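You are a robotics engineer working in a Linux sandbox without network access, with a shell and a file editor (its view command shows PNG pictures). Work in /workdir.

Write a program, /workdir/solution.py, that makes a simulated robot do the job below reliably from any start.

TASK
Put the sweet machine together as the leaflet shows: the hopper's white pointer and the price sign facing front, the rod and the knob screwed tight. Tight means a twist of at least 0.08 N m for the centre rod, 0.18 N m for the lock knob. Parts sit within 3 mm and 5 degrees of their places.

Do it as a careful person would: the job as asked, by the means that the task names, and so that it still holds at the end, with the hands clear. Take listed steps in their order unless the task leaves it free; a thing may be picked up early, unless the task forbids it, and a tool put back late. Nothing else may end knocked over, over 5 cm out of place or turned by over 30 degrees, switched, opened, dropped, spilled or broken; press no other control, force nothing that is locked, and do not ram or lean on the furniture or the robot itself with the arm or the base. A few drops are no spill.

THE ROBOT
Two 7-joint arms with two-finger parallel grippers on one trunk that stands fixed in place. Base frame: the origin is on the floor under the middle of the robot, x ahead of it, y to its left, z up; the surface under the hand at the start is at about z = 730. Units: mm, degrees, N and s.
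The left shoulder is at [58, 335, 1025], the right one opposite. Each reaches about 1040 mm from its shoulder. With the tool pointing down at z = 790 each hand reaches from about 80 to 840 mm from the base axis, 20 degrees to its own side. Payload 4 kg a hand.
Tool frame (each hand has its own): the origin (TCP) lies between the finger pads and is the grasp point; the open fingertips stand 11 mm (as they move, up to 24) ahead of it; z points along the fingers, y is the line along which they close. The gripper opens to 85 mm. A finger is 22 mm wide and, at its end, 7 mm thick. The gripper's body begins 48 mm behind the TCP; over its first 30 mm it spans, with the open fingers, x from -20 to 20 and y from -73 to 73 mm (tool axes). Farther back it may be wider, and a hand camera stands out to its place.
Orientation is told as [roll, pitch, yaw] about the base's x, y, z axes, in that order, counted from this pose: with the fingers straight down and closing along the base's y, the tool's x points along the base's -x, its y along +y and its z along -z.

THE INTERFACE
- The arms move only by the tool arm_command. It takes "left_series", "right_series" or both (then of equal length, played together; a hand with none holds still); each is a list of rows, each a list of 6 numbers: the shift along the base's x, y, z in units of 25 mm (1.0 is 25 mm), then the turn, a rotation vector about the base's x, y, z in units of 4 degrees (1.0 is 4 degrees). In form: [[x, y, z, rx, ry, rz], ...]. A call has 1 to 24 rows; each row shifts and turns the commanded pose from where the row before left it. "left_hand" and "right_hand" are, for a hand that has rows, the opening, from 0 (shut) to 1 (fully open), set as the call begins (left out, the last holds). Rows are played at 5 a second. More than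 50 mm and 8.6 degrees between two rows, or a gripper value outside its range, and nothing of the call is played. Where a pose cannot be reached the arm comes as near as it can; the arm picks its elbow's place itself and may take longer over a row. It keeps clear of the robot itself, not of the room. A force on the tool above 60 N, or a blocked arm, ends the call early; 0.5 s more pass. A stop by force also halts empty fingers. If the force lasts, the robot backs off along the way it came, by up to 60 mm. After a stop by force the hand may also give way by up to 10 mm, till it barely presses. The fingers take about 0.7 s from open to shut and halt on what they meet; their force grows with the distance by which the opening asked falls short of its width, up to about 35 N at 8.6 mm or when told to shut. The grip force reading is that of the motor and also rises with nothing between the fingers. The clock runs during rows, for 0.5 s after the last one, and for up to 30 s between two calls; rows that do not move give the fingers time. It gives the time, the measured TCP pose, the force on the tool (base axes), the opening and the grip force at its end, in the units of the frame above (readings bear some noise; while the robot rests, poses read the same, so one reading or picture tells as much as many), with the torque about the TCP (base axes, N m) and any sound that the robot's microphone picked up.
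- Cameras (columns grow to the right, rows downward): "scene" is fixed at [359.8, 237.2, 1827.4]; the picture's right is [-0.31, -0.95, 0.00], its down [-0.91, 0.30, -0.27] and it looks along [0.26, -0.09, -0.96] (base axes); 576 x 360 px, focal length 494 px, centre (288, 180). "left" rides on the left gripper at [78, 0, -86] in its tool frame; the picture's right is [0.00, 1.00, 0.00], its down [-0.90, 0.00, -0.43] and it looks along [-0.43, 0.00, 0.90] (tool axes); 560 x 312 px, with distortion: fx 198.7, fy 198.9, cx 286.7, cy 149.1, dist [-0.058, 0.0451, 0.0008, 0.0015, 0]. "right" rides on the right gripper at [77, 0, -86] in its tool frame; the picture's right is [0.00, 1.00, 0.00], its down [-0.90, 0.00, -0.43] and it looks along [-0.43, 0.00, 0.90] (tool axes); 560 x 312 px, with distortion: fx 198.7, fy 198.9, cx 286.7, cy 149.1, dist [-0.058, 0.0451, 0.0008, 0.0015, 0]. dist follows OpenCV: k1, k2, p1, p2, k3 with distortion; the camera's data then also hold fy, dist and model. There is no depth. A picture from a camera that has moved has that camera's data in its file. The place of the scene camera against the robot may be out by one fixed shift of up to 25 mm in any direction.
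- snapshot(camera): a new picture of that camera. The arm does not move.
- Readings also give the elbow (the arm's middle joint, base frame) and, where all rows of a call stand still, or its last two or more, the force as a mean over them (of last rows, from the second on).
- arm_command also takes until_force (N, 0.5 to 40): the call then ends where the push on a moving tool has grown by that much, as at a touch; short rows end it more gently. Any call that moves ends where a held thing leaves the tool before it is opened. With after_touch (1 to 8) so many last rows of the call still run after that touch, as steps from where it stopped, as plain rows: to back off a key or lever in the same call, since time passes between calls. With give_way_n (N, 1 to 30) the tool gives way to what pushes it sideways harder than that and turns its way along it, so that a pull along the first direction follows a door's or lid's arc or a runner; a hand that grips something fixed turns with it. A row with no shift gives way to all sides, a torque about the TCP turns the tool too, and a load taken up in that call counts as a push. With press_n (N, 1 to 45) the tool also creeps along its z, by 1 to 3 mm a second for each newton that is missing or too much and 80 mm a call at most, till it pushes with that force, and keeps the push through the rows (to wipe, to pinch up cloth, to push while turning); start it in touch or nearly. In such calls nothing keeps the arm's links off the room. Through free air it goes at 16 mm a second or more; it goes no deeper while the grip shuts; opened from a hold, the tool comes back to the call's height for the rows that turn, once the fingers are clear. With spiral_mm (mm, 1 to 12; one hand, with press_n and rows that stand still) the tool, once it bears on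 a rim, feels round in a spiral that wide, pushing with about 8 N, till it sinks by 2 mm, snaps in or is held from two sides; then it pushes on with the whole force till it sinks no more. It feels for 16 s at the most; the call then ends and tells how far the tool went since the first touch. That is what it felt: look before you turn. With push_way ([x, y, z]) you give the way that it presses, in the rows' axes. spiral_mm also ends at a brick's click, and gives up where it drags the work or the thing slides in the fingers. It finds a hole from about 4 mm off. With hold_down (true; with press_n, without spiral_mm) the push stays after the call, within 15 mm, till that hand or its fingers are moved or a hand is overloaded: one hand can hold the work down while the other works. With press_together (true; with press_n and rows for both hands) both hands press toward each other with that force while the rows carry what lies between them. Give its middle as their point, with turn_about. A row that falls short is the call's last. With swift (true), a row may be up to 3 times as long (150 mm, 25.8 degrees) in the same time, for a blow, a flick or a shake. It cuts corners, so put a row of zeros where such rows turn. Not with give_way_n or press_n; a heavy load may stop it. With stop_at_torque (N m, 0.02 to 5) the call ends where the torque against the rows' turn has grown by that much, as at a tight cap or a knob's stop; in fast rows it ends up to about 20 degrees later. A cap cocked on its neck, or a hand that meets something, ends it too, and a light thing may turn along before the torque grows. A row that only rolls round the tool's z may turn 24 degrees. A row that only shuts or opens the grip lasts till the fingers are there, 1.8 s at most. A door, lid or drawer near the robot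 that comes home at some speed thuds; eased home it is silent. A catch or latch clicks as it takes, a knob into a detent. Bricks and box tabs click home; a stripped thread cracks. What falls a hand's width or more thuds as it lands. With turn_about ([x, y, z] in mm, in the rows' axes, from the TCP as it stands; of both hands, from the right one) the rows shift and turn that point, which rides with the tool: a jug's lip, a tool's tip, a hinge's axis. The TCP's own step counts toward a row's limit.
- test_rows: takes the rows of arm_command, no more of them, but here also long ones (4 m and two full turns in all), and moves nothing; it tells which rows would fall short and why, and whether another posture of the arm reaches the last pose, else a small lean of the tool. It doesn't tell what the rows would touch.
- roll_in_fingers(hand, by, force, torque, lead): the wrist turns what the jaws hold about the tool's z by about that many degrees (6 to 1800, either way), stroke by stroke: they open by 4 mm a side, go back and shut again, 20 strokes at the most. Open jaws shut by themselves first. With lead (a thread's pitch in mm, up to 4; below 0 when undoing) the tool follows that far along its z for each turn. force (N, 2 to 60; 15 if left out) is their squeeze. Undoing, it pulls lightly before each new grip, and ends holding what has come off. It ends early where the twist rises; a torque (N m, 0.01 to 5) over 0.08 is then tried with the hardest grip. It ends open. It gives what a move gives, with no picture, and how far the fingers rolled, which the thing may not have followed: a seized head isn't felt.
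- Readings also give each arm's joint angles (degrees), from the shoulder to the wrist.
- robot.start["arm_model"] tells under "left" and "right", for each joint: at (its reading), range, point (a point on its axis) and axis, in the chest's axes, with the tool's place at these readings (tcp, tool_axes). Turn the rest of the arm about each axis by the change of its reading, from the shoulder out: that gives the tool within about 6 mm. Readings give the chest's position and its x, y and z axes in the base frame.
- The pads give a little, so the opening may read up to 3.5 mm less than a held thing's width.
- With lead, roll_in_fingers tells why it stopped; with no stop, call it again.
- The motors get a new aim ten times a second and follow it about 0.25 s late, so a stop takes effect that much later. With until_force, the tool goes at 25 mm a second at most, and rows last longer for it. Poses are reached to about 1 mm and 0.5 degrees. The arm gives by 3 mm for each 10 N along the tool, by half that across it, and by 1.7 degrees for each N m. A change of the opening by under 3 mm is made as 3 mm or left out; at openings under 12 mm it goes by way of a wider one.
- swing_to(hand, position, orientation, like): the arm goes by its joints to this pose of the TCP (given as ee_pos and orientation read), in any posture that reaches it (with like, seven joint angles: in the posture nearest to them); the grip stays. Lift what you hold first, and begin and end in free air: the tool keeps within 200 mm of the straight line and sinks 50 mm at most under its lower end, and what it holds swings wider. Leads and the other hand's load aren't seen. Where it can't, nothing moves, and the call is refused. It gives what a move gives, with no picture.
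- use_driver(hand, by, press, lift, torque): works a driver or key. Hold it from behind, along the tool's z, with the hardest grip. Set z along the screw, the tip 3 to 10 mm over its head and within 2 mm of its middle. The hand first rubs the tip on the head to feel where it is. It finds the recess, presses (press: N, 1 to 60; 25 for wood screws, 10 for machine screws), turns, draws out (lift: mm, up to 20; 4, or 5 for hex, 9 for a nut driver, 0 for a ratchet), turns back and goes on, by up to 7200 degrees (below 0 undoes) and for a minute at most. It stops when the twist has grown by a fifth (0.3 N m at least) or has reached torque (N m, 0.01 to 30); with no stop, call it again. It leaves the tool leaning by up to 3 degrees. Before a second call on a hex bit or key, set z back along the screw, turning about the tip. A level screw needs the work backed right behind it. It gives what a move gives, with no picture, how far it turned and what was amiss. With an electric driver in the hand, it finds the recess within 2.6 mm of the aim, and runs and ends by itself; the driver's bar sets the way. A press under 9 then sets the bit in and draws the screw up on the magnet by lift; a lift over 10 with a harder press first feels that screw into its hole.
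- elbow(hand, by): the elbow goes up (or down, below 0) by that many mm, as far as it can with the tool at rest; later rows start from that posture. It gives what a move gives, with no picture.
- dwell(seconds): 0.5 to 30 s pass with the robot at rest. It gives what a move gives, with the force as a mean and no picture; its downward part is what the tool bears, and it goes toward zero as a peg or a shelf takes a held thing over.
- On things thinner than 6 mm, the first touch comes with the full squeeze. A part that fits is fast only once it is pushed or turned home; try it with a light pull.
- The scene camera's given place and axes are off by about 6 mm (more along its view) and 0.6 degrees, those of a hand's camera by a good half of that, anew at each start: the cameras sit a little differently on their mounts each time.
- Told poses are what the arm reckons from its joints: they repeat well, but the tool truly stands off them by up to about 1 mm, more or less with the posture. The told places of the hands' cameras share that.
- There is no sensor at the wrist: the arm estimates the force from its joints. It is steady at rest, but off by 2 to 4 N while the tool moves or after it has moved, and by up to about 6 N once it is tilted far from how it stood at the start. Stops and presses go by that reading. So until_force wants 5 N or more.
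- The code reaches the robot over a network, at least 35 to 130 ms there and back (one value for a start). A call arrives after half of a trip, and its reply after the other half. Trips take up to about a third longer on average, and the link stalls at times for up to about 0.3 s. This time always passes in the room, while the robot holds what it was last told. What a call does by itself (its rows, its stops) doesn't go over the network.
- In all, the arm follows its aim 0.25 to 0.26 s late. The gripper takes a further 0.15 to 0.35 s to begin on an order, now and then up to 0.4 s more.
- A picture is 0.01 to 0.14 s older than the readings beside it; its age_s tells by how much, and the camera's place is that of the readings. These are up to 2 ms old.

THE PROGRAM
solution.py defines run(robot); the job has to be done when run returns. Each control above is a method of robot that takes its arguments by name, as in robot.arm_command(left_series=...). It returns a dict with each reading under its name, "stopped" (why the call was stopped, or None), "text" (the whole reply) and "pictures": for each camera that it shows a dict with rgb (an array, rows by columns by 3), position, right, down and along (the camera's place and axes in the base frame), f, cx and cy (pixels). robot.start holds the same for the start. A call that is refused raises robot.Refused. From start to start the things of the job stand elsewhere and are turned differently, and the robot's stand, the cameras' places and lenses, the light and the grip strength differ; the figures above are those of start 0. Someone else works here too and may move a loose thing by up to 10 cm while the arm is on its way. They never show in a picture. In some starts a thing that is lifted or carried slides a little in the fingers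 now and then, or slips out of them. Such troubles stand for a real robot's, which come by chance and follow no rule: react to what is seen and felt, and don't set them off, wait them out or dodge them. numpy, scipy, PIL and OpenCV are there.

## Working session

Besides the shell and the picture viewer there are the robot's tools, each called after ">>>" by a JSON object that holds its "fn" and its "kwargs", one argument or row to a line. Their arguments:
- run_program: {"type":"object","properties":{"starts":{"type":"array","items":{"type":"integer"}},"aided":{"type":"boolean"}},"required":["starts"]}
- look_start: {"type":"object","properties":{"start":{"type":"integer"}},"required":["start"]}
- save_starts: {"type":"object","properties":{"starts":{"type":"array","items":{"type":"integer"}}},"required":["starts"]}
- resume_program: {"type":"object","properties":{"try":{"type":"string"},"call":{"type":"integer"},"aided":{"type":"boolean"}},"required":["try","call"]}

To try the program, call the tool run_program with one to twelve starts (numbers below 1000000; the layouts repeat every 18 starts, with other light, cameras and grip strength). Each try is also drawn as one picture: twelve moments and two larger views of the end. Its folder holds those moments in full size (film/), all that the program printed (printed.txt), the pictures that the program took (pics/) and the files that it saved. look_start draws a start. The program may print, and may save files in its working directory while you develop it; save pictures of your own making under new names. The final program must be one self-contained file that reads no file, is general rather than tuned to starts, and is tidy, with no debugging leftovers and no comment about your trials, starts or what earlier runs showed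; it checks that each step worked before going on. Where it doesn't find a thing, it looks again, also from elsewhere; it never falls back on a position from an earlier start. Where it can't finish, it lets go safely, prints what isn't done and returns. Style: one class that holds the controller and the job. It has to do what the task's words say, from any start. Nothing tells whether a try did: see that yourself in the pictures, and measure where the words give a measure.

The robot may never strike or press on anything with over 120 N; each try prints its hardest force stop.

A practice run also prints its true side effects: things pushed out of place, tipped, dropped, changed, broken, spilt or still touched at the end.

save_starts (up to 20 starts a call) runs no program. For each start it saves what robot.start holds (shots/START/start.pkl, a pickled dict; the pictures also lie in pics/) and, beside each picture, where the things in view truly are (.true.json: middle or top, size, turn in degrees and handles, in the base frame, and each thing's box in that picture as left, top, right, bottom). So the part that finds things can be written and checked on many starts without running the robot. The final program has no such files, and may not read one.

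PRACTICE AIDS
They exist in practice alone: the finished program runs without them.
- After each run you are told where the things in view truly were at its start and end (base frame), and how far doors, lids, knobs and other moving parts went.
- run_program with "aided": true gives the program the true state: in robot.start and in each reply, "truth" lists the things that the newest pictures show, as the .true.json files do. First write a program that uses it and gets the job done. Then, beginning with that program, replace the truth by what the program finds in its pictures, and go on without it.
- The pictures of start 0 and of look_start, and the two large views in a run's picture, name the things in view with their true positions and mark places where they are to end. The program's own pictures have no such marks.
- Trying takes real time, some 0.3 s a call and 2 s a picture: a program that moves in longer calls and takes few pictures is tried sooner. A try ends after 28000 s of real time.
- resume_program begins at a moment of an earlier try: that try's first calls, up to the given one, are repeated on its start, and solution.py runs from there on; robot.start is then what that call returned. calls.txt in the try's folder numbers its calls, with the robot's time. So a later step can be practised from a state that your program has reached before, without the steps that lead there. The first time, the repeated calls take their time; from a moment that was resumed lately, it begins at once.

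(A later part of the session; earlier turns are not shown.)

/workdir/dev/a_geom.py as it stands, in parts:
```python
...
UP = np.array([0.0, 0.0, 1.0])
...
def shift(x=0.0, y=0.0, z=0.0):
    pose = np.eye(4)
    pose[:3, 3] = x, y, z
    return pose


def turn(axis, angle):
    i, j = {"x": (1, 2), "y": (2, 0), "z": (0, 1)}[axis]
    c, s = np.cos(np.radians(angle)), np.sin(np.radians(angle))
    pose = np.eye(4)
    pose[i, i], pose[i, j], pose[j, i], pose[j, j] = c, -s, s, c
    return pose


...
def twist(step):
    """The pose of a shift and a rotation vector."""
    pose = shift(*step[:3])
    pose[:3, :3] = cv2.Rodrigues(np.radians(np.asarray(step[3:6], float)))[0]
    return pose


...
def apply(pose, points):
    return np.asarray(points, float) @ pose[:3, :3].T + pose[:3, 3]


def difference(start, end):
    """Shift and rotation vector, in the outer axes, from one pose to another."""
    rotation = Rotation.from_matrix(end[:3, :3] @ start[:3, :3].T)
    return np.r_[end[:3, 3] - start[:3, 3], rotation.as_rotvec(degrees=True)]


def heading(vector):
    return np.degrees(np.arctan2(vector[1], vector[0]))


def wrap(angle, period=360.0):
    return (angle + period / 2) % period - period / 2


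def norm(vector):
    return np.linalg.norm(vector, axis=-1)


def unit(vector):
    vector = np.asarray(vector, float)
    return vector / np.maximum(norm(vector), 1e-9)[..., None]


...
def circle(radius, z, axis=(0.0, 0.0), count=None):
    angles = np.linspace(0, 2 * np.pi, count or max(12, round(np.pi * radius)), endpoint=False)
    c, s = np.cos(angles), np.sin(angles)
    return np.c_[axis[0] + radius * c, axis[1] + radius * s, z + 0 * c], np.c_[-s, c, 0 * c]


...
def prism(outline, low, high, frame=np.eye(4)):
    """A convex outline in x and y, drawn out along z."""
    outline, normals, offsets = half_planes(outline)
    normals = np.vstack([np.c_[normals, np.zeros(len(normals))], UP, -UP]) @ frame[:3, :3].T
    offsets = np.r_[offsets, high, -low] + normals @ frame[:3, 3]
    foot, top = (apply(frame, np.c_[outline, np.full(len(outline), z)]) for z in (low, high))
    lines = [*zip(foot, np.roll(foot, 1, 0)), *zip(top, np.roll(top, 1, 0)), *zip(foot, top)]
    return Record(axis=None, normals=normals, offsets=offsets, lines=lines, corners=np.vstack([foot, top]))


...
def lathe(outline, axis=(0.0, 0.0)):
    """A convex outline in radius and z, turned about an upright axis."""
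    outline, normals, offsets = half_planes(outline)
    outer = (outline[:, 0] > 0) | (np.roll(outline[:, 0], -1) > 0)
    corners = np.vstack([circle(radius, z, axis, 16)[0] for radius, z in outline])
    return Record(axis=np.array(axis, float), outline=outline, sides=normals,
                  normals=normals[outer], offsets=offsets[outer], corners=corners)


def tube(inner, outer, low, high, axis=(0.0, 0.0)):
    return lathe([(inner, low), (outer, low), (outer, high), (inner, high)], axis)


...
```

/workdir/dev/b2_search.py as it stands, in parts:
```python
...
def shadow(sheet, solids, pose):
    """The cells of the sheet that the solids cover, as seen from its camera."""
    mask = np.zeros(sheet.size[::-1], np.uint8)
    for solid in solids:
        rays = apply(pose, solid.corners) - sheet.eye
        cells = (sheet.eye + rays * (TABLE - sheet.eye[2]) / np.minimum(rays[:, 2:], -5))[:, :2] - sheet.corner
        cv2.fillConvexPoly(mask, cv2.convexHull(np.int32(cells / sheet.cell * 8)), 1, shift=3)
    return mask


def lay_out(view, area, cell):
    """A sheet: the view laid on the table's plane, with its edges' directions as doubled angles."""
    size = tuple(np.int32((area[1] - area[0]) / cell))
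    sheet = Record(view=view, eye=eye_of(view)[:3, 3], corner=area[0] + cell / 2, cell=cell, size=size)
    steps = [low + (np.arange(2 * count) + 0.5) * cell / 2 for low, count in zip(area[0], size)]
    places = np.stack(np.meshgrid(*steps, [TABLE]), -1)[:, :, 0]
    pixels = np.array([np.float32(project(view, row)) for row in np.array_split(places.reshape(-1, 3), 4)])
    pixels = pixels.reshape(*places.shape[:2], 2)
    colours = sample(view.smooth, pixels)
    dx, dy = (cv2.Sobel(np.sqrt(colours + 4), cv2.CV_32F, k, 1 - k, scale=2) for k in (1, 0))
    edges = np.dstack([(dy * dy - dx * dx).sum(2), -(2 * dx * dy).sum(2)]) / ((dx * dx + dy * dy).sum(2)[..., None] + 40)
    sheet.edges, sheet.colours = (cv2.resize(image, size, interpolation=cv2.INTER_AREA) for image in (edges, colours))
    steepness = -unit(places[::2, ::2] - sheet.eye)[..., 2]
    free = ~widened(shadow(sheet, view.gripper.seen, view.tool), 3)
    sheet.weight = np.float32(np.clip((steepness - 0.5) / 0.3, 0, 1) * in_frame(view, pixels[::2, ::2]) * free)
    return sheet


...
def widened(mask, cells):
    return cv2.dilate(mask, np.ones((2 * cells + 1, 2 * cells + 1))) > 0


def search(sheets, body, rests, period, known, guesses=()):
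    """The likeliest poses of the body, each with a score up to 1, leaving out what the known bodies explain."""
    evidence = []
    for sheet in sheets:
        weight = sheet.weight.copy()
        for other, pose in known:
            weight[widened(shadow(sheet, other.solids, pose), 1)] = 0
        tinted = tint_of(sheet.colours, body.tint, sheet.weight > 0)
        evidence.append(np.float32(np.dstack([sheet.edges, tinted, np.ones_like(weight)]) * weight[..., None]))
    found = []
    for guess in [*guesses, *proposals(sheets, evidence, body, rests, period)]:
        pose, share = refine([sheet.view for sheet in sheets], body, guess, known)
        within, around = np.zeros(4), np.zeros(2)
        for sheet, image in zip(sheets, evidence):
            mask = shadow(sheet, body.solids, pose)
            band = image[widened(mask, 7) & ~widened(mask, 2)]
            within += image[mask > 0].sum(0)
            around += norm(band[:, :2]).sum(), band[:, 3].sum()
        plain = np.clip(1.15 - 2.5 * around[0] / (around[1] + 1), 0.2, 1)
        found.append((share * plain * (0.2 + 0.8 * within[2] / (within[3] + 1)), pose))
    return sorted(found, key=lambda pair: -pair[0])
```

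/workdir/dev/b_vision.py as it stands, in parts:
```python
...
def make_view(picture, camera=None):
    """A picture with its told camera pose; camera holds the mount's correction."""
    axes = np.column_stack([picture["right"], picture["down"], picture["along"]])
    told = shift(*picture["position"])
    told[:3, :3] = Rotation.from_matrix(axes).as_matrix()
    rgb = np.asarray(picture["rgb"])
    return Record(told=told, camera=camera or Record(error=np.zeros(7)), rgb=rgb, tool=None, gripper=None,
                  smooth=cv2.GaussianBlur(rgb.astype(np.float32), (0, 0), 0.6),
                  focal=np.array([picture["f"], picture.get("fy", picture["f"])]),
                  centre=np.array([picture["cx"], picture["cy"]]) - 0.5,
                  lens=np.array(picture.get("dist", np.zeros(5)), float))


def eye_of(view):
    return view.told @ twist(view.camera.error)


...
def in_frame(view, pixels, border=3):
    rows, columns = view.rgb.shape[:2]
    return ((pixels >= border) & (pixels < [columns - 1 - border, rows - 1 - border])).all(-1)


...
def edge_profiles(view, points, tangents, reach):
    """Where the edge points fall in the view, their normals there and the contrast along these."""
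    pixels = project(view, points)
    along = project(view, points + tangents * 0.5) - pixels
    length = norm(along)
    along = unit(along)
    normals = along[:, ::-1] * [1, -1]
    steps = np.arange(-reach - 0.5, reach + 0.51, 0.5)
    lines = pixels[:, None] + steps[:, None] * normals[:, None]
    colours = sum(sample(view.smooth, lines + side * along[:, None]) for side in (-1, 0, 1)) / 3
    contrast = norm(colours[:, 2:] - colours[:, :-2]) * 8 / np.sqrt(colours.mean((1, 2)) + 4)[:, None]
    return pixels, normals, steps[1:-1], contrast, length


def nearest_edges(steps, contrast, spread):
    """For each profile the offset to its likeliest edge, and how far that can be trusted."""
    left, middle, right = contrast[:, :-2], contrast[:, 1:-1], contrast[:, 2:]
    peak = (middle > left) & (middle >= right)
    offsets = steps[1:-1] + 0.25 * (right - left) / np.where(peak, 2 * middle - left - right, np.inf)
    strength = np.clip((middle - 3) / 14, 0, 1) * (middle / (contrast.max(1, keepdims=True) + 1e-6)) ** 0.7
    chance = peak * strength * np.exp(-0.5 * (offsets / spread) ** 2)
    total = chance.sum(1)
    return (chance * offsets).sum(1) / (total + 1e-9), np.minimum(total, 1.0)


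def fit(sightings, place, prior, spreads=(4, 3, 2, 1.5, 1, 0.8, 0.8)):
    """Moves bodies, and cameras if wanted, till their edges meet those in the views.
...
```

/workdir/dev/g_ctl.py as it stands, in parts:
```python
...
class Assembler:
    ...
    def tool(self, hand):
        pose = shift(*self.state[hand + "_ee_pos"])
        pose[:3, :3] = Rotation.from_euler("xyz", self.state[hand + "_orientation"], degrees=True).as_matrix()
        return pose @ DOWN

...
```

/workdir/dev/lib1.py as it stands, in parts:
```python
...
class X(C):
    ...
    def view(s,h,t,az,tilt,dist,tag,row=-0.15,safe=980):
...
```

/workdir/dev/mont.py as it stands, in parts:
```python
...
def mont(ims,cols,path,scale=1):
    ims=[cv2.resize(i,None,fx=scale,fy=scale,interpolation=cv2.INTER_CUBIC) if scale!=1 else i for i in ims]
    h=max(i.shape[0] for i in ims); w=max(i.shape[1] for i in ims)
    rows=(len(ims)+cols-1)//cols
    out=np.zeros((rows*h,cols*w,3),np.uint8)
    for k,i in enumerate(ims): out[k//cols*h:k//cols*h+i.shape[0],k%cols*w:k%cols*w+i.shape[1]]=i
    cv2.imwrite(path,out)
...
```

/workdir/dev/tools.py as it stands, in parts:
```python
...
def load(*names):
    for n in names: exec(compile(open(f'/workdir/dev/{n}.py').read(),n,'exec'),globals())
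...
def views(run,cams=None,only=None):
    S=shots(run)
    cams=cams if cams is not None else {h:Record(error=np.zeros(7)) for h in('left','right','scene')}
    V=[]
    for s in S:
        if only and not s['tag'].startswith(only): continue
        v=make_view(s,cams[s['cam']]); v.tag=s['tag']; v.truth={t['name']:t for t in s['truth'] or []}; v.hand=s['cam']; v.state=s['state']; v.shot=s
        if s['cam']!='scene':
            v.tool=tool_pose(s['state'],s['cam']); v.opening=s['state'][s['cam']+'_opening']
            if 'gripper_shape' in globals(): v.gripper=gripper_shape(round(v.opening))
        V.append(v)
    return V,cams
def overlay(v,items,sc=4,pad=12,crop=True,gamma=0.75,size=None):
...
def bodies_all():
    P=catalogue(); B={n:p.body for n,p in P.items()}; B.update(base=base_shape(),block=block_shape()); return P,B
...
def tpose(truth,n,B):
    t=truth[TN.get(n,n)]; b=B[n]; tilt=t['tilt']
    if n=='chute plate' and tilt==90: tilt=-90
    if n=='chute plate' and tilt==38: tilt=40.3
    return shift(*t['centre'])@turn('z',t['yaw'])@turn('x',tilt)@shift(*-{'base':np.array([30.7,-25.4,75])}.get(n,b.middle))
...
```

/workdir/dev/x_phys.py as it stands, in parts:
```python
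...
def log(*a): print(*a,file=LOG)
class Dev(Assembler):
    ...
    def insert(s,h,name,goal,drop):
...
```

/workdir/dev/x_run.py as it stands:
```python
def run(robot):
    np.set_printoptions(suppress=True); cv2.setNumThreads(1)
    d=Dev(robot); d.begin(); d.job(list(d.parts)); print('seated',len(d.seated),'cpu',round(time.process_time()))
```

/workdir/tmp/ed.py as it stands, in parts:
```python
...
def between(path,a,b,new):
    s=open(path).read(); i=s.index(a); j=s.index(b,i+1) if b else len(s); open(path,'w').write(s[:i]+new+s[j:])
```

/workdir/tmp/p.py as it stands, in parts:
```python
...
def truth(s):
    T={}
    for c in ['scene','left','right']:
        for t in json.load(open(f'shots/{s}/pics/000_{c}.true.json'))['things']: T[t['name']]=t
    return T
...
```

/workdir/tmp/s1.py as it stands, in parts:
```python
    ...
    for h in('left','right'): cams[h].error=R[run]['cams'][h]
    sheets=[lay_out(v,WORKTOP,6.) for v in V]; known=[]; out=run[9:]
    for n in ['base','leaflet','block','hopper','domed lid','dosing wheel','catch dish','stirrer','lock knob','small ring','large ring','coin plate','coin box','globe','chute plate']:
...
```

View /workdir/tmp/m.png

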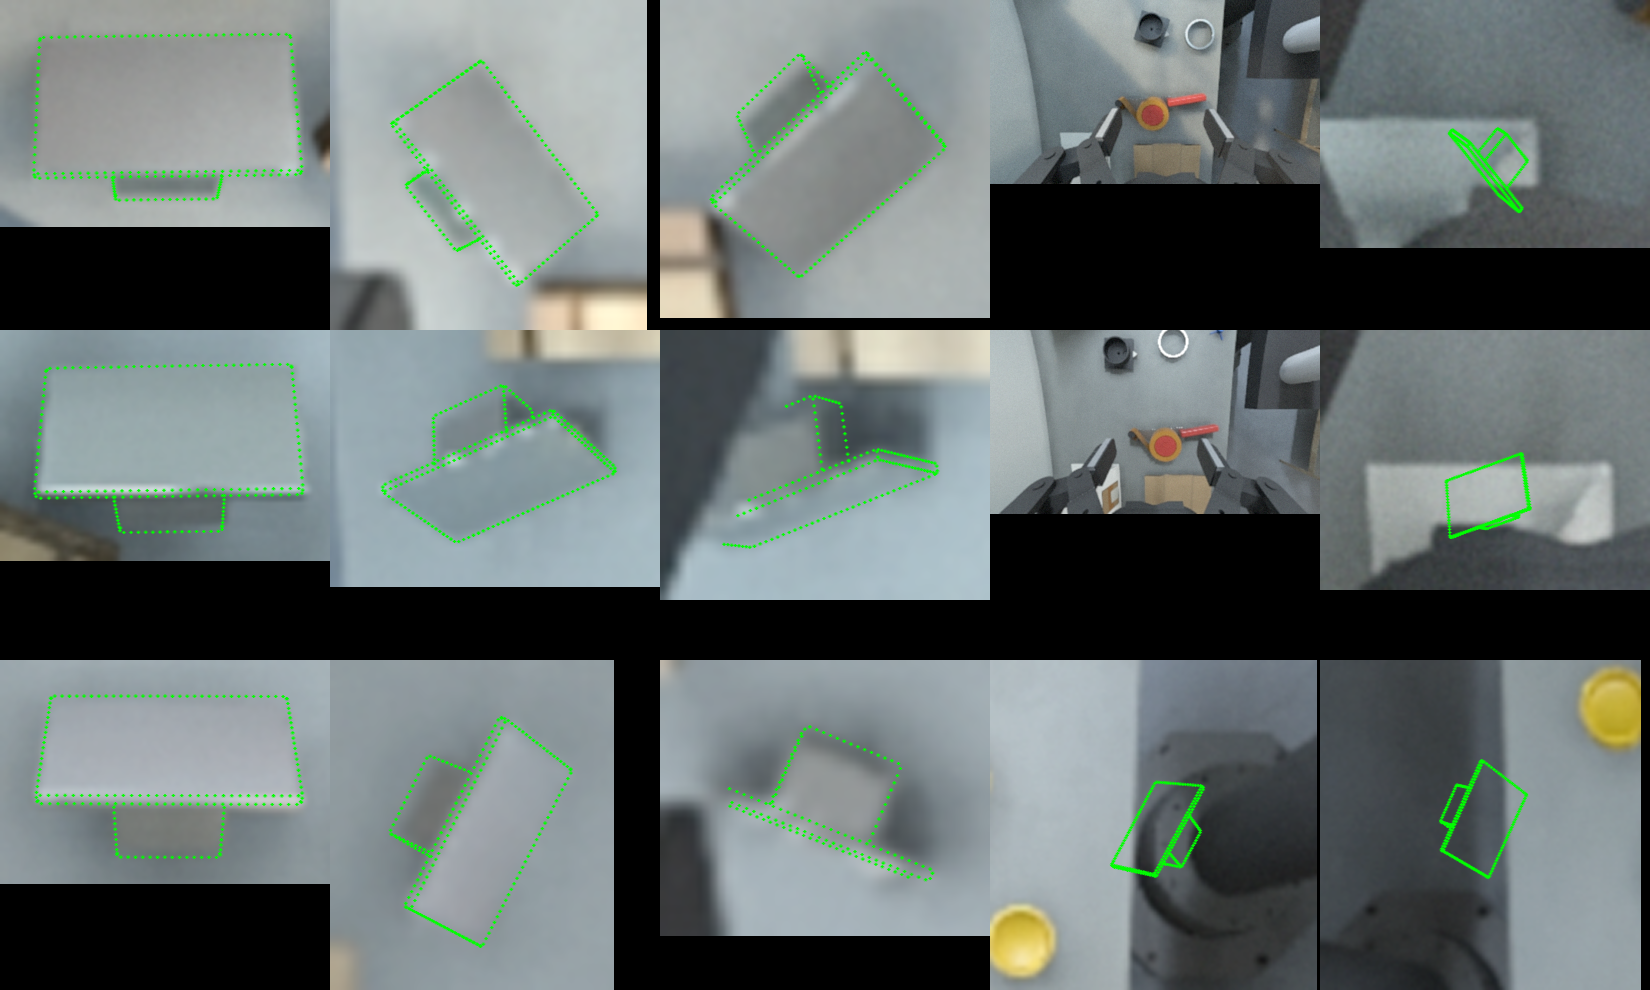

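```bash
cd /workdir; export OMP_NUM_THREADS=1; python - <<'EOF'
import sys; sys.path.insert(0,'tmp'); from ed import *
v='dev/b_vision.py'
between(v,'    rgb = np.asarray(picture["rgb"])','def eye_of','''    smooth = cv2.GaussianBlur(np.float32(picture["rgb"]), (0, 0), 0.6)
    grain = np.median(norm(cv2.Sobel(np.sqrt(smooth + 4), cv2.CV_32F, 1, 0, scale=2)))
    return Record(told=told, camera=camera or Record(error=np.zeros(7)), smooth=smooth, grain=grain,
                  focal=np.array([picture["f"], picture.get("fy", picture["f"])]),
                  centre=np.array([picture["cx"], picture["cy"]]) - 0.5,
                  lens=np.array(picture.get("dist", np.zeros(5)), float), tool=None, gripper=None)


''')
sub(v,'view.rgb.shape','view.smooth.shape')
sub(v,'''* 8 / np.sqrt(colours.mean((1, 2)) + 4)[:, None]
    return pixels, normals, steps[1:-1], contrast, length''','''* 8 / np.sqrt(colours.mean((1, 2)) + 4)[:, None]
    return pixels, normals, steps[1:-1], contrast / (view.grain + 0.5), length''')
sub(v,'np.clip((middle - 3) / 14, 0, 1)','np.clip((middle - 0.9) / 3, 0, 1)')
sub('dev/tools.py',"v.tag=s['tag'];","v.tag=s['tag']; v.rgb=s['rgb'];")
f='dev/b2_search.py'
sub(f,'[..., None] + 40)','[..., None] + (2 * view.grain + 1) ** 2)')
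sub(f,'within, around = np.zeros(4), np.zeros(2)','within, around, area = np.zeros(4), np.zeros(2), 1')
sub(f,'''            around += norm''','''            area = max(area, mask.sum())
            around += norm''')
sub(f,'''        plain = np.clip(1.15 - 2.5 * around[0] / (around[1] + 1), 0.2, 1)
        found.append((share * plain * (0.2 + 0.8 * within[2] / (within[3] + 1)), pose))''','''        plain = np.clip(1.25 - 2.5 * around[0] / (around[1] + 1), 0.2, 1)
        shown = min(0.3 + 0.5 * within[3] / area, 1)
        found.append((share * plain * shown * (0.2 + 0.8 * within[2] / (within[3] + 1)), pose))''')
sub('tmp/s1.py',"out=run[9:]","out=run[9:]+str(np.round([V[2].grain,V[-1].grain],1))")
EOF
(python tmp/s1.py "RUNS16[:6]" > tmp/a.txt &  python tmp/s1.py "RUNS16[6:]" > tmp/b.txt; wait); cat tmp/a.txt tmp/b.txt
```

```text
0[1.  0.9] |base 28/6/0 leaflet 0.17/0.15 |bloc 37/26/25 |hopp 36/14/36 |lid 61/0/0 |whee 41/10/33 |dish 36/6/0 |stir 56/13/0 |knob 27/7/0 |small 29/0/0 |large 58/0/0 |coin  49/0/48 |box 27/11/0 |glob 51/0/0 |chute 37/31/33
2[0.8 0.9] |base 22/10/0 leaflet 0.20/0.15 |bloc 39/19/25 |hopp 49/21/43 |lid 75/20/0 |whee 60/3/49 |dish 29/9/0 |stir 57/12/0 |knob 51/5/0 |small 33/0/0 |large 50/0/0 |coin  48/0/48 |box 29/7/18 |glob 40/0/0 |chute 42/19/33
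3[0.8 1.3] |base 38/11/12 leaflet 0.36/0.21 |bloc 48/29/35 |hopp 47/19/44 |lid 69/18/0 |whee 61/14/49 |dish 56/13/0 |stir 62/11/0 |knob 56/6/0 |small 32/0/0 |large 53/0/0 |coin  64/10/64 |box 42/19/17 |glob 35/0/0 |chute 47/24/34
4[0.7 1.6] |base 30/8/0 leaflet 0.29/0.21 |bloc 46/22/32 |hopp 46/21/43 |lid 89/6/0 |whee 61/12/49 |dish 65/6/0 |stir 60/18/0 |knob 66/3/0 |small 33/3/0 |large 50/0/0 |coin  70/0/69 |box 29/13/10 |glob 43/0/0 |chute 69/32/59
5[0.8 1.1] |base 23/8/9 leaflet 0.26/0.15 |bloc 34/19/23 |hopp 45/19/41 |lid 71/0/0 |whee 58/0/47 |dish 52/12/0 |stir 64/0/0 |knob 47/6/0 |small 30/0/0 |large 42/0/0 |coin  56/10/56 |box 40/18/0 |glob 42/0/0 |chute 56/33/47
7[0.8 1.5] |base 35/8/0 leaflet 0.25/0.24 |bloc 40/22/26 |hopp 46/20/41 |lid 84/5/0 |whee 53/12/44 |dish 62/2/0 |stir 67/11/0 |knob 61/9/0 |small 33/0/0 |large 47/0/0 |coin  24/14/24 |box 37/18/15 |glob 37/0/0 |chute 49/23/36
MB 268
8[1.5 1. ] |base 30/7/0 leaflet 0.29/0.19 |bloc 33/18/22 |hopp 50/18/46 |lid 81/7/0 |whee 53/4/44 |dish 51/3/0 |stir 66/15/0 |knob 69/9/0 |small 34/0/0 |large 50/0/0 |coin  23/0/23 BAD [ 4.81  6.41 -0.47] 36 |box 36/13/16 |glob 40/0/0 |chute 43/20/32
9[1.5 0.8] |base 24/8/0 leaflet 0.34/0.15 |bloc 48/18/37 |hopp 56/27/52 |lid 75/7/0 |whee 63/0/50 |dish 56/5/0 |stir 56/9/0 |knob 60/6/0 |small 35/0/0 |large 59/0/0 |coin  18/16/16 BAD [-154.2  1163.32   -0.63] 1 |box 37/9/0 |glob 37/11/0 |chute 45/20/41
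11[1.2 1. ] |base 33/5/0 leaflet 0.27/0.17 |bloc 27/16/20 |hopp 41/17/36 |lid 80/8/0 |whee 53/3/44 |dish 62/15/0 |stir 61/17/0 |knob 66/11/0 |small 27/4/0 |large 59/0/0 |coin  73/18/73 |box 33/14/0 |glob 38/0/0 |chute 46/19/45 BAD [ 4.79 -0.25  4.25] 180
13[0.7 0.8] |base 37/6/0 leaflet 0.21/0.15 |bloc 24/11/18 |hopp 36/17/31 |lid 76/5/0 |whee 46/0/38 |dish 50/0/0 |stir 63/12/0 |knob 51/6/0 |small 31/0/0 |large 44/0/0 |coin  21/0/21 |box 32/16/0 |glob 42/0/0 |chute 41/36/35
16[0.7 0.9] |base 31/11/9 leaflet 0.21/0.14 |bloc 35/21/23 |hopp 45/17/39 |lid 69/5/0 |whee 51/0/42 |dish 45/10/0 |stir 60/13/0 |knob 60/15/0 |small 29/3/0 |large 46/0/0 |coin  58/0/58 |box 20/11/14 |glob 41/0/0 |chute 58/26/39
17[1.2 1.1] |base 28/5/0 leaflet 0.31/0.15 |bloc 42/24/31 |hopp 51/19/46 |lid 69/8/0 |whee 53/5/43 |dish 58/0/0 |stir 67/16/0 |knob 66/8/0 |small 34/0/0 |large 58/0/0 |coin  49/0/49 |box 36/14/15 |glob 43/0/0 |chute 59/26/34
MB 269
```

```bash
cd /workdir; export OMP_NUM_THREADS=1; python - <<'EOF'
import sys; sys.path.insert(0,'tmp'); from ed import *
f='dev/b2_search.py'
between(f,'    edges = np.dstack([(dy','    steepness','''    energy = (dx * dx + dy * dy).sum(2)
    edges = np.dstack([(dy * dy - dx * dx).sum(2), -(2 * dx * dy).sum(2)]) / (energy + (2 * view.grain + 1) ** 2)[..., None]
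    sheet.edges, sheet.clutter, sheet.colours = (cv2.resize(image, size, interpolation=cv2.INTER_AREA)
                                                 for image in (edges, np.float32(energy > 120), colours))
''')
sub(f,'''            band = image[widened(mask, 7) & ~widened(mask, 2)]
''','''            band = image[..., 3] * (widened(mask, int(20 / sheet.cell)) & ~widened(mask, 2))
''')
sub(f,"around += norm(band[:, :2]).sum(), band[:, 3].sum()","around += (band * sheet.clutter).sum(), band.sum()")
sub(f,"np.clip(1.25 - 2.5 * around[0] / (around[1] + 1), 0.2, 1)","np.clip(1.15 - 2.5 * around[0] / (around[1] + 1), 0.4, 1)")
sub(f,"shown = min(0.3 + 0.5 * within[3] / area, 1)","shown = min(0.4 + 0.5 * within[3] / area, 1)")
EOF
(python tmp/s1.py "RUNS16[:6]" > tmp/a.txt &  python tmp/s1.py "RUNS16[6:]" > tmp/b.txt; wait); cat tmp/a.txt tmp/b.txt
```

```text
0[1.  0.9] |base 73/22/0 leaflet 0.55/0.28 |bloc 68/38/46 |hopp 64/26/62 |lid 83/0/0 |whee 56/15/45 |dish 61/22/0 |stir 66/23/0 |knob 59/17/0 |small 43/0/0 |large 76/0/0 |coin  86/0/86 |box 55/25/0 |glob 53/0/0 |chute 68/41/50
2[0.8 0.9] |base 71/21/0 leaflet 0.47/0.31 |bloc 66/45/46 |hopp 69/32/62 |lid 88/27/0 |whee 63/11/51 |dish 59/25/0 |stir 69/30/0 |knob 67/17/0 |small 44/0/0 |large 71/0/0 |coin  85/0/85 |box 46/24/29 |glob 41/0/0 |chute 62/24/48
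3[0.8 1.3] |base 71/39/24 leaflet 0.61/0.33 |bloc 63/37/46 |hopp 64/25/59 |lid 86/26/0 |whee 63/16/50 |dish 68/21/0 |stir 67/14/0 |knob 65/16/0 |small 43/0/0 |large 75/0/0 |coin  72/35/71 |box 59/30/25 |glob 35/0/0 |chute 63/31/41
4[0.7 1.6] |base 68/28/0 leaflet 0.52/0.30 |bloc 59/34/42 |hopp 67/32/62 |lid 92/30/0 |whee 64/14/51 |dish 69/18/0 |stir 68/20/0 |knob 75/13/0 |small 41/14/0 |large 74/0/0 |coin  76/0/76 |box 37/18/15 |glob 43/0/0 |chute 77/38/64
5[0.8 1.1] |base 64/19/22 leaflet 0.61/0.37 |bloc 61/36/41 |hopp 70/32/66 |lid 90/0/0 |whee 65/0/53 |dish 70/32/0 |stir 69/0/0 |knob 64/21/0 |small 46/0/0 |large 70/0/0 |coin  72/48/72 |box 57/30/0 |glob 45/0/0 |chute 64/39/52
7[0.8 1.5] |base 70/17/0 leaflet 0.50/0.30 |bloc 53/35/35 |hopp 71/32/64 |lid 87/25/0 |whee 57/15/47 |dish 71/7/0 |stir 67/17/0 |knob 71/25/0 |small 44/0/0 |large 73/0/0 |coin  58/29/57 |box 52/27/27 |glob 41/0/0 |chute 62/28/43
MB 278
8[1.5 1. ] |base 69/22/0 leaflet 0.51/0.31 |bloc 53/34/36 |hopp 66/27/61 |lid 89/22/0 |whee 59/10/49 |dish 61/10/0 |stir 67/18/0 |knob 75/34/0 |small 43/0/0 |large 65/0/0 |coin  59/0/57 |box 48/23/26 |glob 40/0/0 |chute 68/35/52
9[1.5 0.8] |base 62/18/0 leaflet 0.50/0.24 |bloc 61/36/48 |hopp 63/34/60 |lid 88/9/0 |whee 65/0/52 |dish 68/16/0 |stir 62/17/0 |knob 69/20/0 |small 42/0/0 |large 71/0/0 |coin  45/43/45 BAD [-180.96 1153.54   -0.3 ] 174 |box 59/14/0 |glob 38/14/0 |chute 62/27/48
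11[1.2 1. ] |base 69/9/0 leaflet 0.46/0.37 |bloc 52/40/40 |hopp 62/29/56 |lid 88/35/0 |whee 59/11/49 |dish 68/21/0 |stir 63/19/0 |knob 74/23/0 |small 45/16/0 |large 73/0/0 |coin  83/28/82 |box 57/30/0 |glob 38/0/0 |chute 69/30/52
13[0.7 0.8] |base 69/24/0 leaflet 0.51/0.34 |bloc 53/30/37 |hopp 64/34/59 |lid 85/26/0 |whee 60/0/49 |dish 64/0/0 |stir 67/13/0 |knob 65/23/0 |small 43/0/0 |large 74/0/0 |coin  70/0/69 |box 52/25/0 |glob 42/0/0 |chute 59/52/40
16[0.7 0.9] |base 69/30/23 leaflet 0.57/0.35 |bloc 61/37/38 |hopp 69/29/61 |lid 90/24/0 |whee 62/0/51 |dish 67/21/0 |stir 67/27/0 |knob 71/32/0 |small 43/13/0 |large 74/0/0 |coin  74/0/73 |box 40/17/30 |glob 43/0/0 |chute 77/39/57
17[1.2 1.1] |base 74/16/0 leaflet 0.54/0.33 |bloc 63/35/46 |hopp 70/29/64 |lid 91/39/0 |whee 61/12/48 |dish 65/0/0 |stir 73/18/0 |knob 75/26/0 |small 48/0/0 |large 73/0/0 |coin  70/0/70 |box 53/17/24 |glob 43/0/0 |chute 76/37/46
MB 282
```

```bash
cd /workdir; export OMP_NUM_THREADS=1; python - <<'EOF'
import sys; sys.path.insert(0,'tmp'); from ed import *
g='dev/a_geom.py'
sub(g,'corners=np.vstack([foot, top]))','corners=np.vstack([foot, top]),\n                  pieces=[np.vstack([foot, top])])')
between(g,'    corners = np.vstack([circle(radius, z, axis, 16)','def tube','''    rims = np.array([circle(radius, z, axis, 16)[0] for radius, z in outline])
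    sectors = [rims[:, [k - 1, k]] for k in range(16)] if outline[:, 0].min() > 25 else [rims]
    return Record(axis=np.array(axis, float), outline=outline, sides=normals, normals=normals[outer],
                  offsets=offsets[outer], corners=rims.reshape(-1, 3), pieces=[piece.reshape(-1, 3) for piece in sectors])


''')
f='dev/b2_search.py'
sub(f,'''    for solid in solids:
        rays = apply(pose, solid.corners)''','''    for corners in (piece for solid in solids for piece in solid.pieces):
        rays = apply(pose, corners)''')
EOF
cat > tmp/h1.py <<'EOF'
import sys,time; sys.path.insert(0,'dev'); import tools; tools.load('b2_search','c_grip','d_parts','e_plan'); from tools import *
import collections
P,B=bodies_all(); R=pickle.load(open('tmp/bundle.pkl','rb'))
def inhand(v,body,off,prior,spreads):
    pl=lambda x:[v.tool@twist(x)@off]
    x,sh,C=fit([(v,body,())],pl,prior,spreads); return twist(x)@off,sh,x,C
res=collections.defaultdict(list); ims=collections.defaultdict(list)
for run in eval(sys.argv[1]):
    V,cams=views(run,only=('lifted','over','after'))
    for h in('left','right'): cams[h].error=R[run]['cams'][h]
    base=R[run]['poses']['base']; seated={}
    for v in V:
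        kind,n=v.tag.split(' ',1); st=v.shot['seated']
        if kind=='after':
            if n in st: seated[n]=st[n]
            continue
        if n not in v.truth or v.opening<2 or norm(apply(v.tool@v.shot['held']['offset'],B[n].middle)-v.truth[n]['centre'])>12: continue
        off0=v.shot['held']['offset']; best=None
        for z,ry in((0,0),(4,0),(8,0),(3,6),(3,-6)):
            x0=np.array([0,0,z,0,ry,0.]); pr=np.array([3,.7,3,1.5,4,1.5])
            off,sh,x,C=inhand(v,B[n],twist(x0)@off0,pr,(4,3,2,1.5,1,1,.8,.8)); 
            if best is None or sh>best[1]+.02: best=off,sh,difference(off0,off),C
        off,sh,x,C=best
        e=apply(v.tool@off,B[n].middle)-v.truth[n]['centre']
        if kind=='lifted' or 'sweet machine base' not in v.truth: continue
        tb=tpose(v.truth,'base',B)
        if norm(tb[:2,3]-base[:2,3])>2.5 or abs(wrap(heading(tb[:2,0])-heading(base[:2,0])))>1.5: base=shift(*tb[:2,3],730)@turn('z',heading(tb[:2,0]))
        if norm((v.tool@off)[:2,3]-(base@P[n].seat)[:2,3])>15: continue
        items=[(B['base'],np.eye(4))]+[(B[m],q) for m,q in seated.items()]
        S=[(v,b,[(B[n],v.tool@off)]+[(o,base@w) for o,w in items if o is not b]) for b,q in items]
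        y,sm,Cm=fit(S,lambda y:[base@twist([*y[:3],0,0,y[3]])@q for b,q in items],[1.5,1.5,.7,.7],(3,2,1.5,1,1,.8,.8))
        m=base@twist([*y[:3],0,0,y[3]]); eb=m[:3,3]-[*tb[:2,3],730]
        rel=(e-eb)@v.tool[:3,:3]; relh=(e-eb)*[1,1,0]; ax=unit(np.r_[v.tool[:2,0],0]); ay=np.cross(UP,ax)
        res[n].append((run[9:],sh,sm,relh@ax,relh@ay,e[2],np.degrees(np.arccos(min(1,(v.tool@off)[2,2]))),v.truth[n]['tilt']))
        ims[n].append(overlay(v,[(B[n],v.tool@off,())]+[(s[1],m@q,s[2]) for s,(b,q) in zip(S,items)][:0]+[(s[1],m@q,s[2]) for s,(b,q) in zip(S,items)],size=410,pad=5))
for n,L in res.items():
    a=np.array([l[1:] for l in L]); print(f'{n:13s} share {a[:,0].mean():.2f} mach {a[:,1].mean():.2f} along {np.round(a[:,2],1)} across {np.round(a[:,3],1)} z {a[:,4].mean():.1f}~{a[:,4].std():.1f} dtilt {np.abs(a[:,5]-a[:,6]).round(0).astype(int)}')
pickle.dump(dict(ims),open('tmp/ims.pkl','wb'))
mont([L[0] for L in ims.values()],5,'tmp/m.png')
EOF
time python tmp/h1.py "RUNS16"
```

```text
catch dish    share 0.81 mach 0.65 along [2.9 2.3 1.8 2.7 2.3 1.9 2.2 2.7 3.7 2.5 3.2 1.4] across [-0.3 -0.1  0.8 -0.4 -0.9 -0.6 -0.6 -0.3 -0.3 -0.8 -0.6 -0.1] z 2.5~0.5 dtilt [2 1 3 0 2 0 1 2 2 1 2 2]
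coin box      share 0.82 mach 0.73 along [ 0.1  1.9  1.8  1.3 -0.5  0.5 -0.6  1.   0.9  1.1  0.9] across [ 0.7 -0.3  1.2  0.3  0.9  0.4 -0.8  0.8  0.3 -0.9  0.6] z 1.0~0.6 dtilt [2 0 0 1 1 0 1 0 0 0 1]
chute plate   share 0.73 mach 0.69 along [-0.7  2.4  0.3  3.4  1.8 -0.4  0.4  0.6  0.5] across [ 0.1 -0.9  1.1 -1.2  0.9  1.1 -0.1  0.2  0.9] z 0.3~3.0 dtilt [0 1 2 1 4 3 0 1 3]
price sign    share 0.89 mach 0.70 along [ 0.6  2.2  2.7 -1.7  3.9  4.4  3.5  0.3  1.1] across [ 0.1  0.4  0.5  0.2 -0.6 -0.5 -0.6  1.5  0.9] z -1.8~2.4 dtilt [1 5 6 1 4 3 3 4 1]
coin plate    share 0.74 mach 0.70 along [-3.  -0.6  0.5 -0.3 -0.9 -2.4 -1.5  1.1  0.6] across [ 0.6  1.   0.4 -0.1 -1.1 -0.6 -0.3  0.2  0.8] z -0.6~0.9 dtilt [5 2 1 1 1 4 3 0 1]
hopper        share 0.71 mach 0.73 along [-0.3  1.6 -0.3  0.9  1.   1.3 -0.2  0.8  0.7] across [-0.9 -0.5 -0.8 -0.1 -1.  -0.3  0.1 -0.1  0.8] z 0.4~0.4 dtilt [0 1 1 0 1 0 1 0 0]
dosing wheel  share 0.75 mach 0.69 along [-1.1  0.7  0.5  0.6  0.9  0.2 -0.7 -0.5] across [-1.1 -0.4  0.3 -0.3 -0.7 -1.   0.8 -0.5] z -0.2~0.4 dtilt [1 1 2 1 1 1 1 1]
stirrer       share 0.75 mach 0.69 along [ 0.6  0.9  0.5  0.2  0.8  0.7 -0.7  0.1] across [-0.7  0.2  0.3 -0.4 -1.4 -0.5 -0.3 -0.1] z 0.1~0.6 dtilt [1 1 2 1 1 2 0 2]
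large ring    share 0.78 mach 0.68 along [-0.5  1.5  0.  -0.3 -1.2 -0.6 -0.4 -0.1] across [-0.8  0.  -0.1 -0.1 -0.4 -0.9  1.2  0.4] z -0.0~0.5 dtilt [0 0 1 0 0 1 0 0]
globe         share 0.49 mach 0.55 along [-0.8  0.3  0.3  1.4  0.5  1. ] across [-1.5  0.7  0.3 -0.7  0.3 -0.8] z 0.5~0.3 dtilt [0 1 0 0 0 0]
centre rod    share 0.52 mach 0.66 along [-0.7 -1.9  4.3 -1.7  1.6] across [ 0.6 -0.2 -0.5  0.3  0.7] z -3.9~3.7 dtilt [2 6 3 1 0]
small ring    share 0.83 mach 0.54 along [-0.5  0.3  0.9 -0.1  0.6] across [ 1.   0.   0.1 -1.7  1.1] z 0.4~0.8 dtilt [1 0 1 0 1]
domed lid     share 0.80 mach 0.53 along [ 1.7 -0.4 -0.3 -1.3  1.1] across [ 0.6  0.3  0.   1.2 -0.6] z 0.2~0.4 dtilt [1 1 1 1 1]
lock knob     share 0.77 mach 0.57 along [ 0.   1.7  1.1  1.  -0.2] across [ 0.2 -0.1 -0.1  2.3 -0. ] z 0.9~0.6 dtilt [4 4 2 4 0]
real	0m52.098s
user	0m51.728s
sys	0m0.352s
```

View /workdir/tmp/m.png

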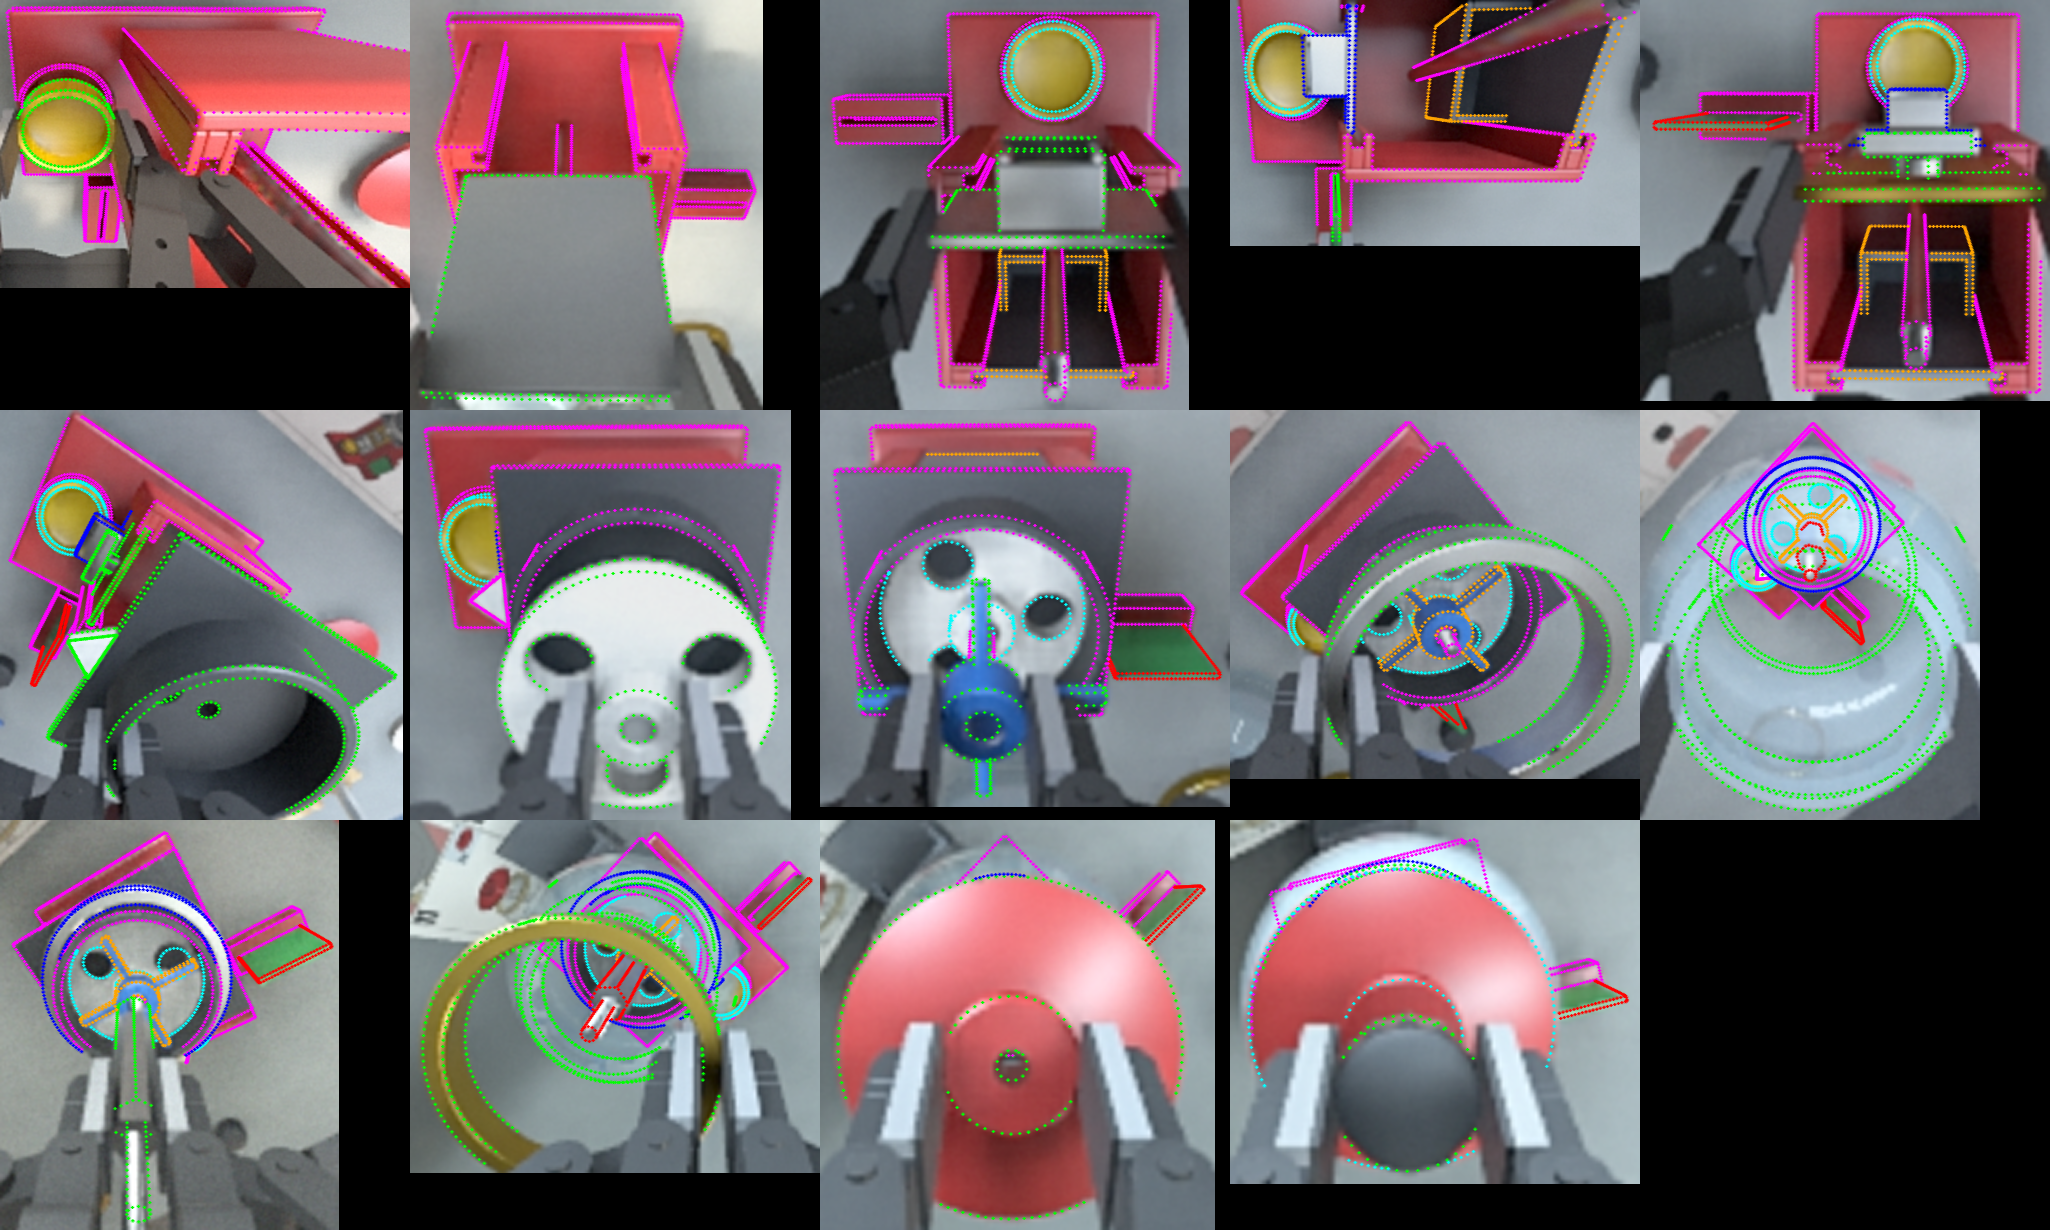

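```bash
cd /workdir; python - <<'EOF'
import re,glob,collections
D=collections.defaultdict(list)
for f in sorted(glob.glob('runs/016_*/log.txt')):
    L=open(f).read().split('\n'); name=None
    for i,l in enumerate(L):
        if l.startswith('PLAN'): name=' '.join(l.split()[1:3]).replace(' left','').replace(' right',''); first=True
        if l.startswith('  left'):
            F=re.search(r'F\[(.*?)\]',L[i-1]); D[name].append(('|' if first else '')+f"{float(l.split()[1]):.1f}({float(F.group(1).split(',')[2]):.0f})"); first=False
for k,v in D.items(): print(k,' '.join(v))
EOF
grep -n -A9 "PLAN centre rod" runs/016_start4/log.txt | cut -c1-60 | head -3; grep -B3 -A4 "  on centre rod" runs/016_start4/log.txt runs/016_start5/log.txt | cut -c18-330
```

```text
catch dish |0.9(6) |0.7(5) |-0.5(4) |0.8(5) |0.2(2) |0.5(1) |2.9(2) 0.1(3) |0.2(2) |-0.2(4) |5.5(-0) 2.3(-1) |0.3(5) |0.8(4)
coin box |64.1(2) 63.8(2) 63.4(2) 62.8(3) |64.7(0) -0.7(-0) |-1.6(-1) |63.9(1) -1.7(0) |1.1(-2) |-1.4(1) |63.6(-1) 63.1(3) 62.3(2) 59.9(1) |64.5(-1) -1.3(-0) |62.2(2) 0.9(1) |-1.5(-2) |64.7(0) -0.8(-1)
chute plate |19.6(0) 19.4(1) -0.9(-0) |0.1(1) |19.7(-0) -6.3(-2) |-0.5(-2) |0.4(0) |-0.5(-1) |-0.8(1) |-1.2(-1) |18.6(0) -0.2(-0)
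price sign |0.2(5) |-0.4(0) |0.6(4) |0.5(5) |0.1(6) |12.1(-0) -0.1(9) |0.4(5) |0.4(2) |0.0(6)
coin plate |-0.4(0) |-0.2(-1) |-0.3(-2) |6.9(-0) -0.4(-1) |-0.1(0) |-0.2(-2) |-0.2(0) |-0.1(-2) |-0.3(1)
hopper |51.0(1) 6.2(0) 1.4(11) |5.5(1) 0.9(4) |6.1(-1) -0.2(2) |-0.0(2) |6.3(-0) 0.7(5) |4.6(1) 0.4(3) |0.0(4) |6.5(2) 3.6(2) 0.2(8) |50.7(0) 49.3(-1) 6.4(2) 5.7(-0)
dosing wheel |0.1(4) |-0.5(4) |-0.8(1) |-0.6(2) |-0.1(3) |-0.1(3) |0.0(4) |0.1(1)
stirrer |-0.2(4) |0.4(5) |-0.5(3) |0.2(5) |17.5(2) 0.3(4) |16.6(-2) -0.5(3) |-0.3(3) |0.5(4)
large ring |5.6(0) -0.4(-1) |0.6(-0) |-0.1(0) |-0.5(-2) |-0.2(-1) |0.1(-1) |0.3(-1) |0.5(2)
centre rod |5.5(1) |5.8(-0) |5.8(-0) |6.2(1) |5.5(-3) |8.9(2) 5.6(2) |5.2(-2)
globe |13.2(-1) 0.6(3) |11.2(-0) -0.3(6) |0.7(1) |0.5(5) |12.0(0) -0.3(10) |0.1(-1)
small ring |-0.1(-0) |4.3(0) -0.7(-0) |-0.8(-1) |5.4(3) -0.8(1) |-0.5(-2)
domed lid |1.1(3) |6.6(-0) 1.0(5) |0.9(1) |0.3(1) |0.3(1)
lock knob |6.2(0) |10.0(-0) 5.2(-1) |5.6(0) |6.5(1) |6.0(-2)
239:PLAN centre rod right legs 1 drop 0 call 358
240-   #359 t=546.7 arm_command n=17 {'left_hand': 1.0} -> [
241-   #360 t=549.1 arm_command n=9 {'right_hand': 1.0} -> [
og.txt-   #383 t=574.2 arm_command n=1 {} -> [630.9, -67.7, 954.3] F[-0.3, -1.4, -1.3] M[0.2, 0.05, 0.05] o=13.5 q=[32, 49, 22, 48, -17, 84, -50]  
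og.txt-   #385 t=578.0 arm_command n=15 {'until_force': 6} -> [630.9, -68.5, 945.5] F[-0.8, -1.0, -3.4] M[0.03, 0.03, 0.09] o=13.5 q=[33, 49, 22, 50, -16, 82, -50] stopped in row 11 (right hand): the force on the tool changed by as much as was asked; the 
og.txt-  left 5.499974129911493
og.txt:  on centre rod: off [-1.1 -0.7 10. ] yaw 0 tilt 0
og.txt-   #388 t=582.5 arm_command n=13 {'stop_at_torque': 0.7} -> [630.8, -65.3, 949.3] F[-1.2, -0.4, -0.8] M[0.03, -0.16, 0.1] o=13.5 q=[39, 52, 40, 49, -30, 86, -143]  
og.txt-   #389 t=583.7 arm_command n=1 {'right_hand': 0.3} -> [631.0, -65.6, 948.9] F[-0.7, 0.0, -0.9] M[0.04, 0.03, -0.03] o=25.5 q=[39, 52, 40, 50, -30, 86, -143]  
og.txt-   #390 t=588.0 arm_command n=12 {'swift': True} -> [632.0, -66.7, 948.8] F[-0.5, -0.1, -0.6] M[0.05, 0.03, 0.06] o=25.5 q=[7, 58, -56, 46, 45, 91, 61]  
og.txt-   #392 t=590.5 arm_command n=1 {'right_hand': 0.0} -> [631.9, -66.7, 948.6] F[-0.6, -0.1, -0.7] M[0.04, 0.0, 0.07] o=0.0 q=[7, 58, -56, 46, 45, 91, 61]  

og.txt-   #418 t=605.2 arm_command n=2 {'press_n': 8, 'spiral_mm': 3, 'push_way': [0, 0, -1]} -> [716.9, 88.4, 972.4] F[-1.2, 2.2, 7.6] M[-0.02, -0.07, -0.03] o=13.7 q=[18, 39, -5, 68, 8, 46, -11]  {'the left tool went since the first touch': [2.3, 0.3, -3.5]}
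og.txt-   #419 t=607.3 arm_command n=6 {'until_force': 6} -> [716.8, 88.0, 972.4] F[-0.9, 0.7, 1.5] M[-0.07, 0.15, 0.02] o=13.7 q=[17, 40, -6, 67, 8, 48, -8] stopped in row 6 (left hand): the force on the tool changed by as much as was asked; the c 
og.txt-  left 5.552509515397787
og.txt:  on centre rod: off [0.3 1.  9. ] yaw 14 tilt 0
og.txt-   #422 t=610.8 arm_command n=8 {'stop_at_torque': 0.7} -> [718.4, 91.2, 971.9] F[1.2, 0.9, -0.9] M[-0.11, 0.21, 0.02] o=13.7 q=[0, 54, -32, 44, 5, 72, 58]  
og.txt-   #423 t=611.9 arm_command n=1 {'left_hand': 0.3023529411764706} -> [718.3, 91.4, 971.9] F[1.6, 0.9, -0.3] M[-0.12, 0.22, 0.0] o=25.6 q=[0, 54, -33, 44, 5, 72, 58]  
og.txt-   #424 t=614.5 arm_command n=6 {'swift': True} -> [715.7, 83.4, 973.0] F[-0.2, -0.9, 2.0] M[0.07, 0.09, 0.03] o=25.6 q=[49, 63, 72, 41, -40, 84, -52]  
og.txt-   #426 t=616.7 arm_command n=1 {'left_hand': 0.0} -> [715.6, 84.5, 972.3] F[-3.1, 0.4, 1.2] M[0.03, -0.11, -0.04] o=13.7 q=[48, 63, 72, 40, -40, 84, -52]  
```

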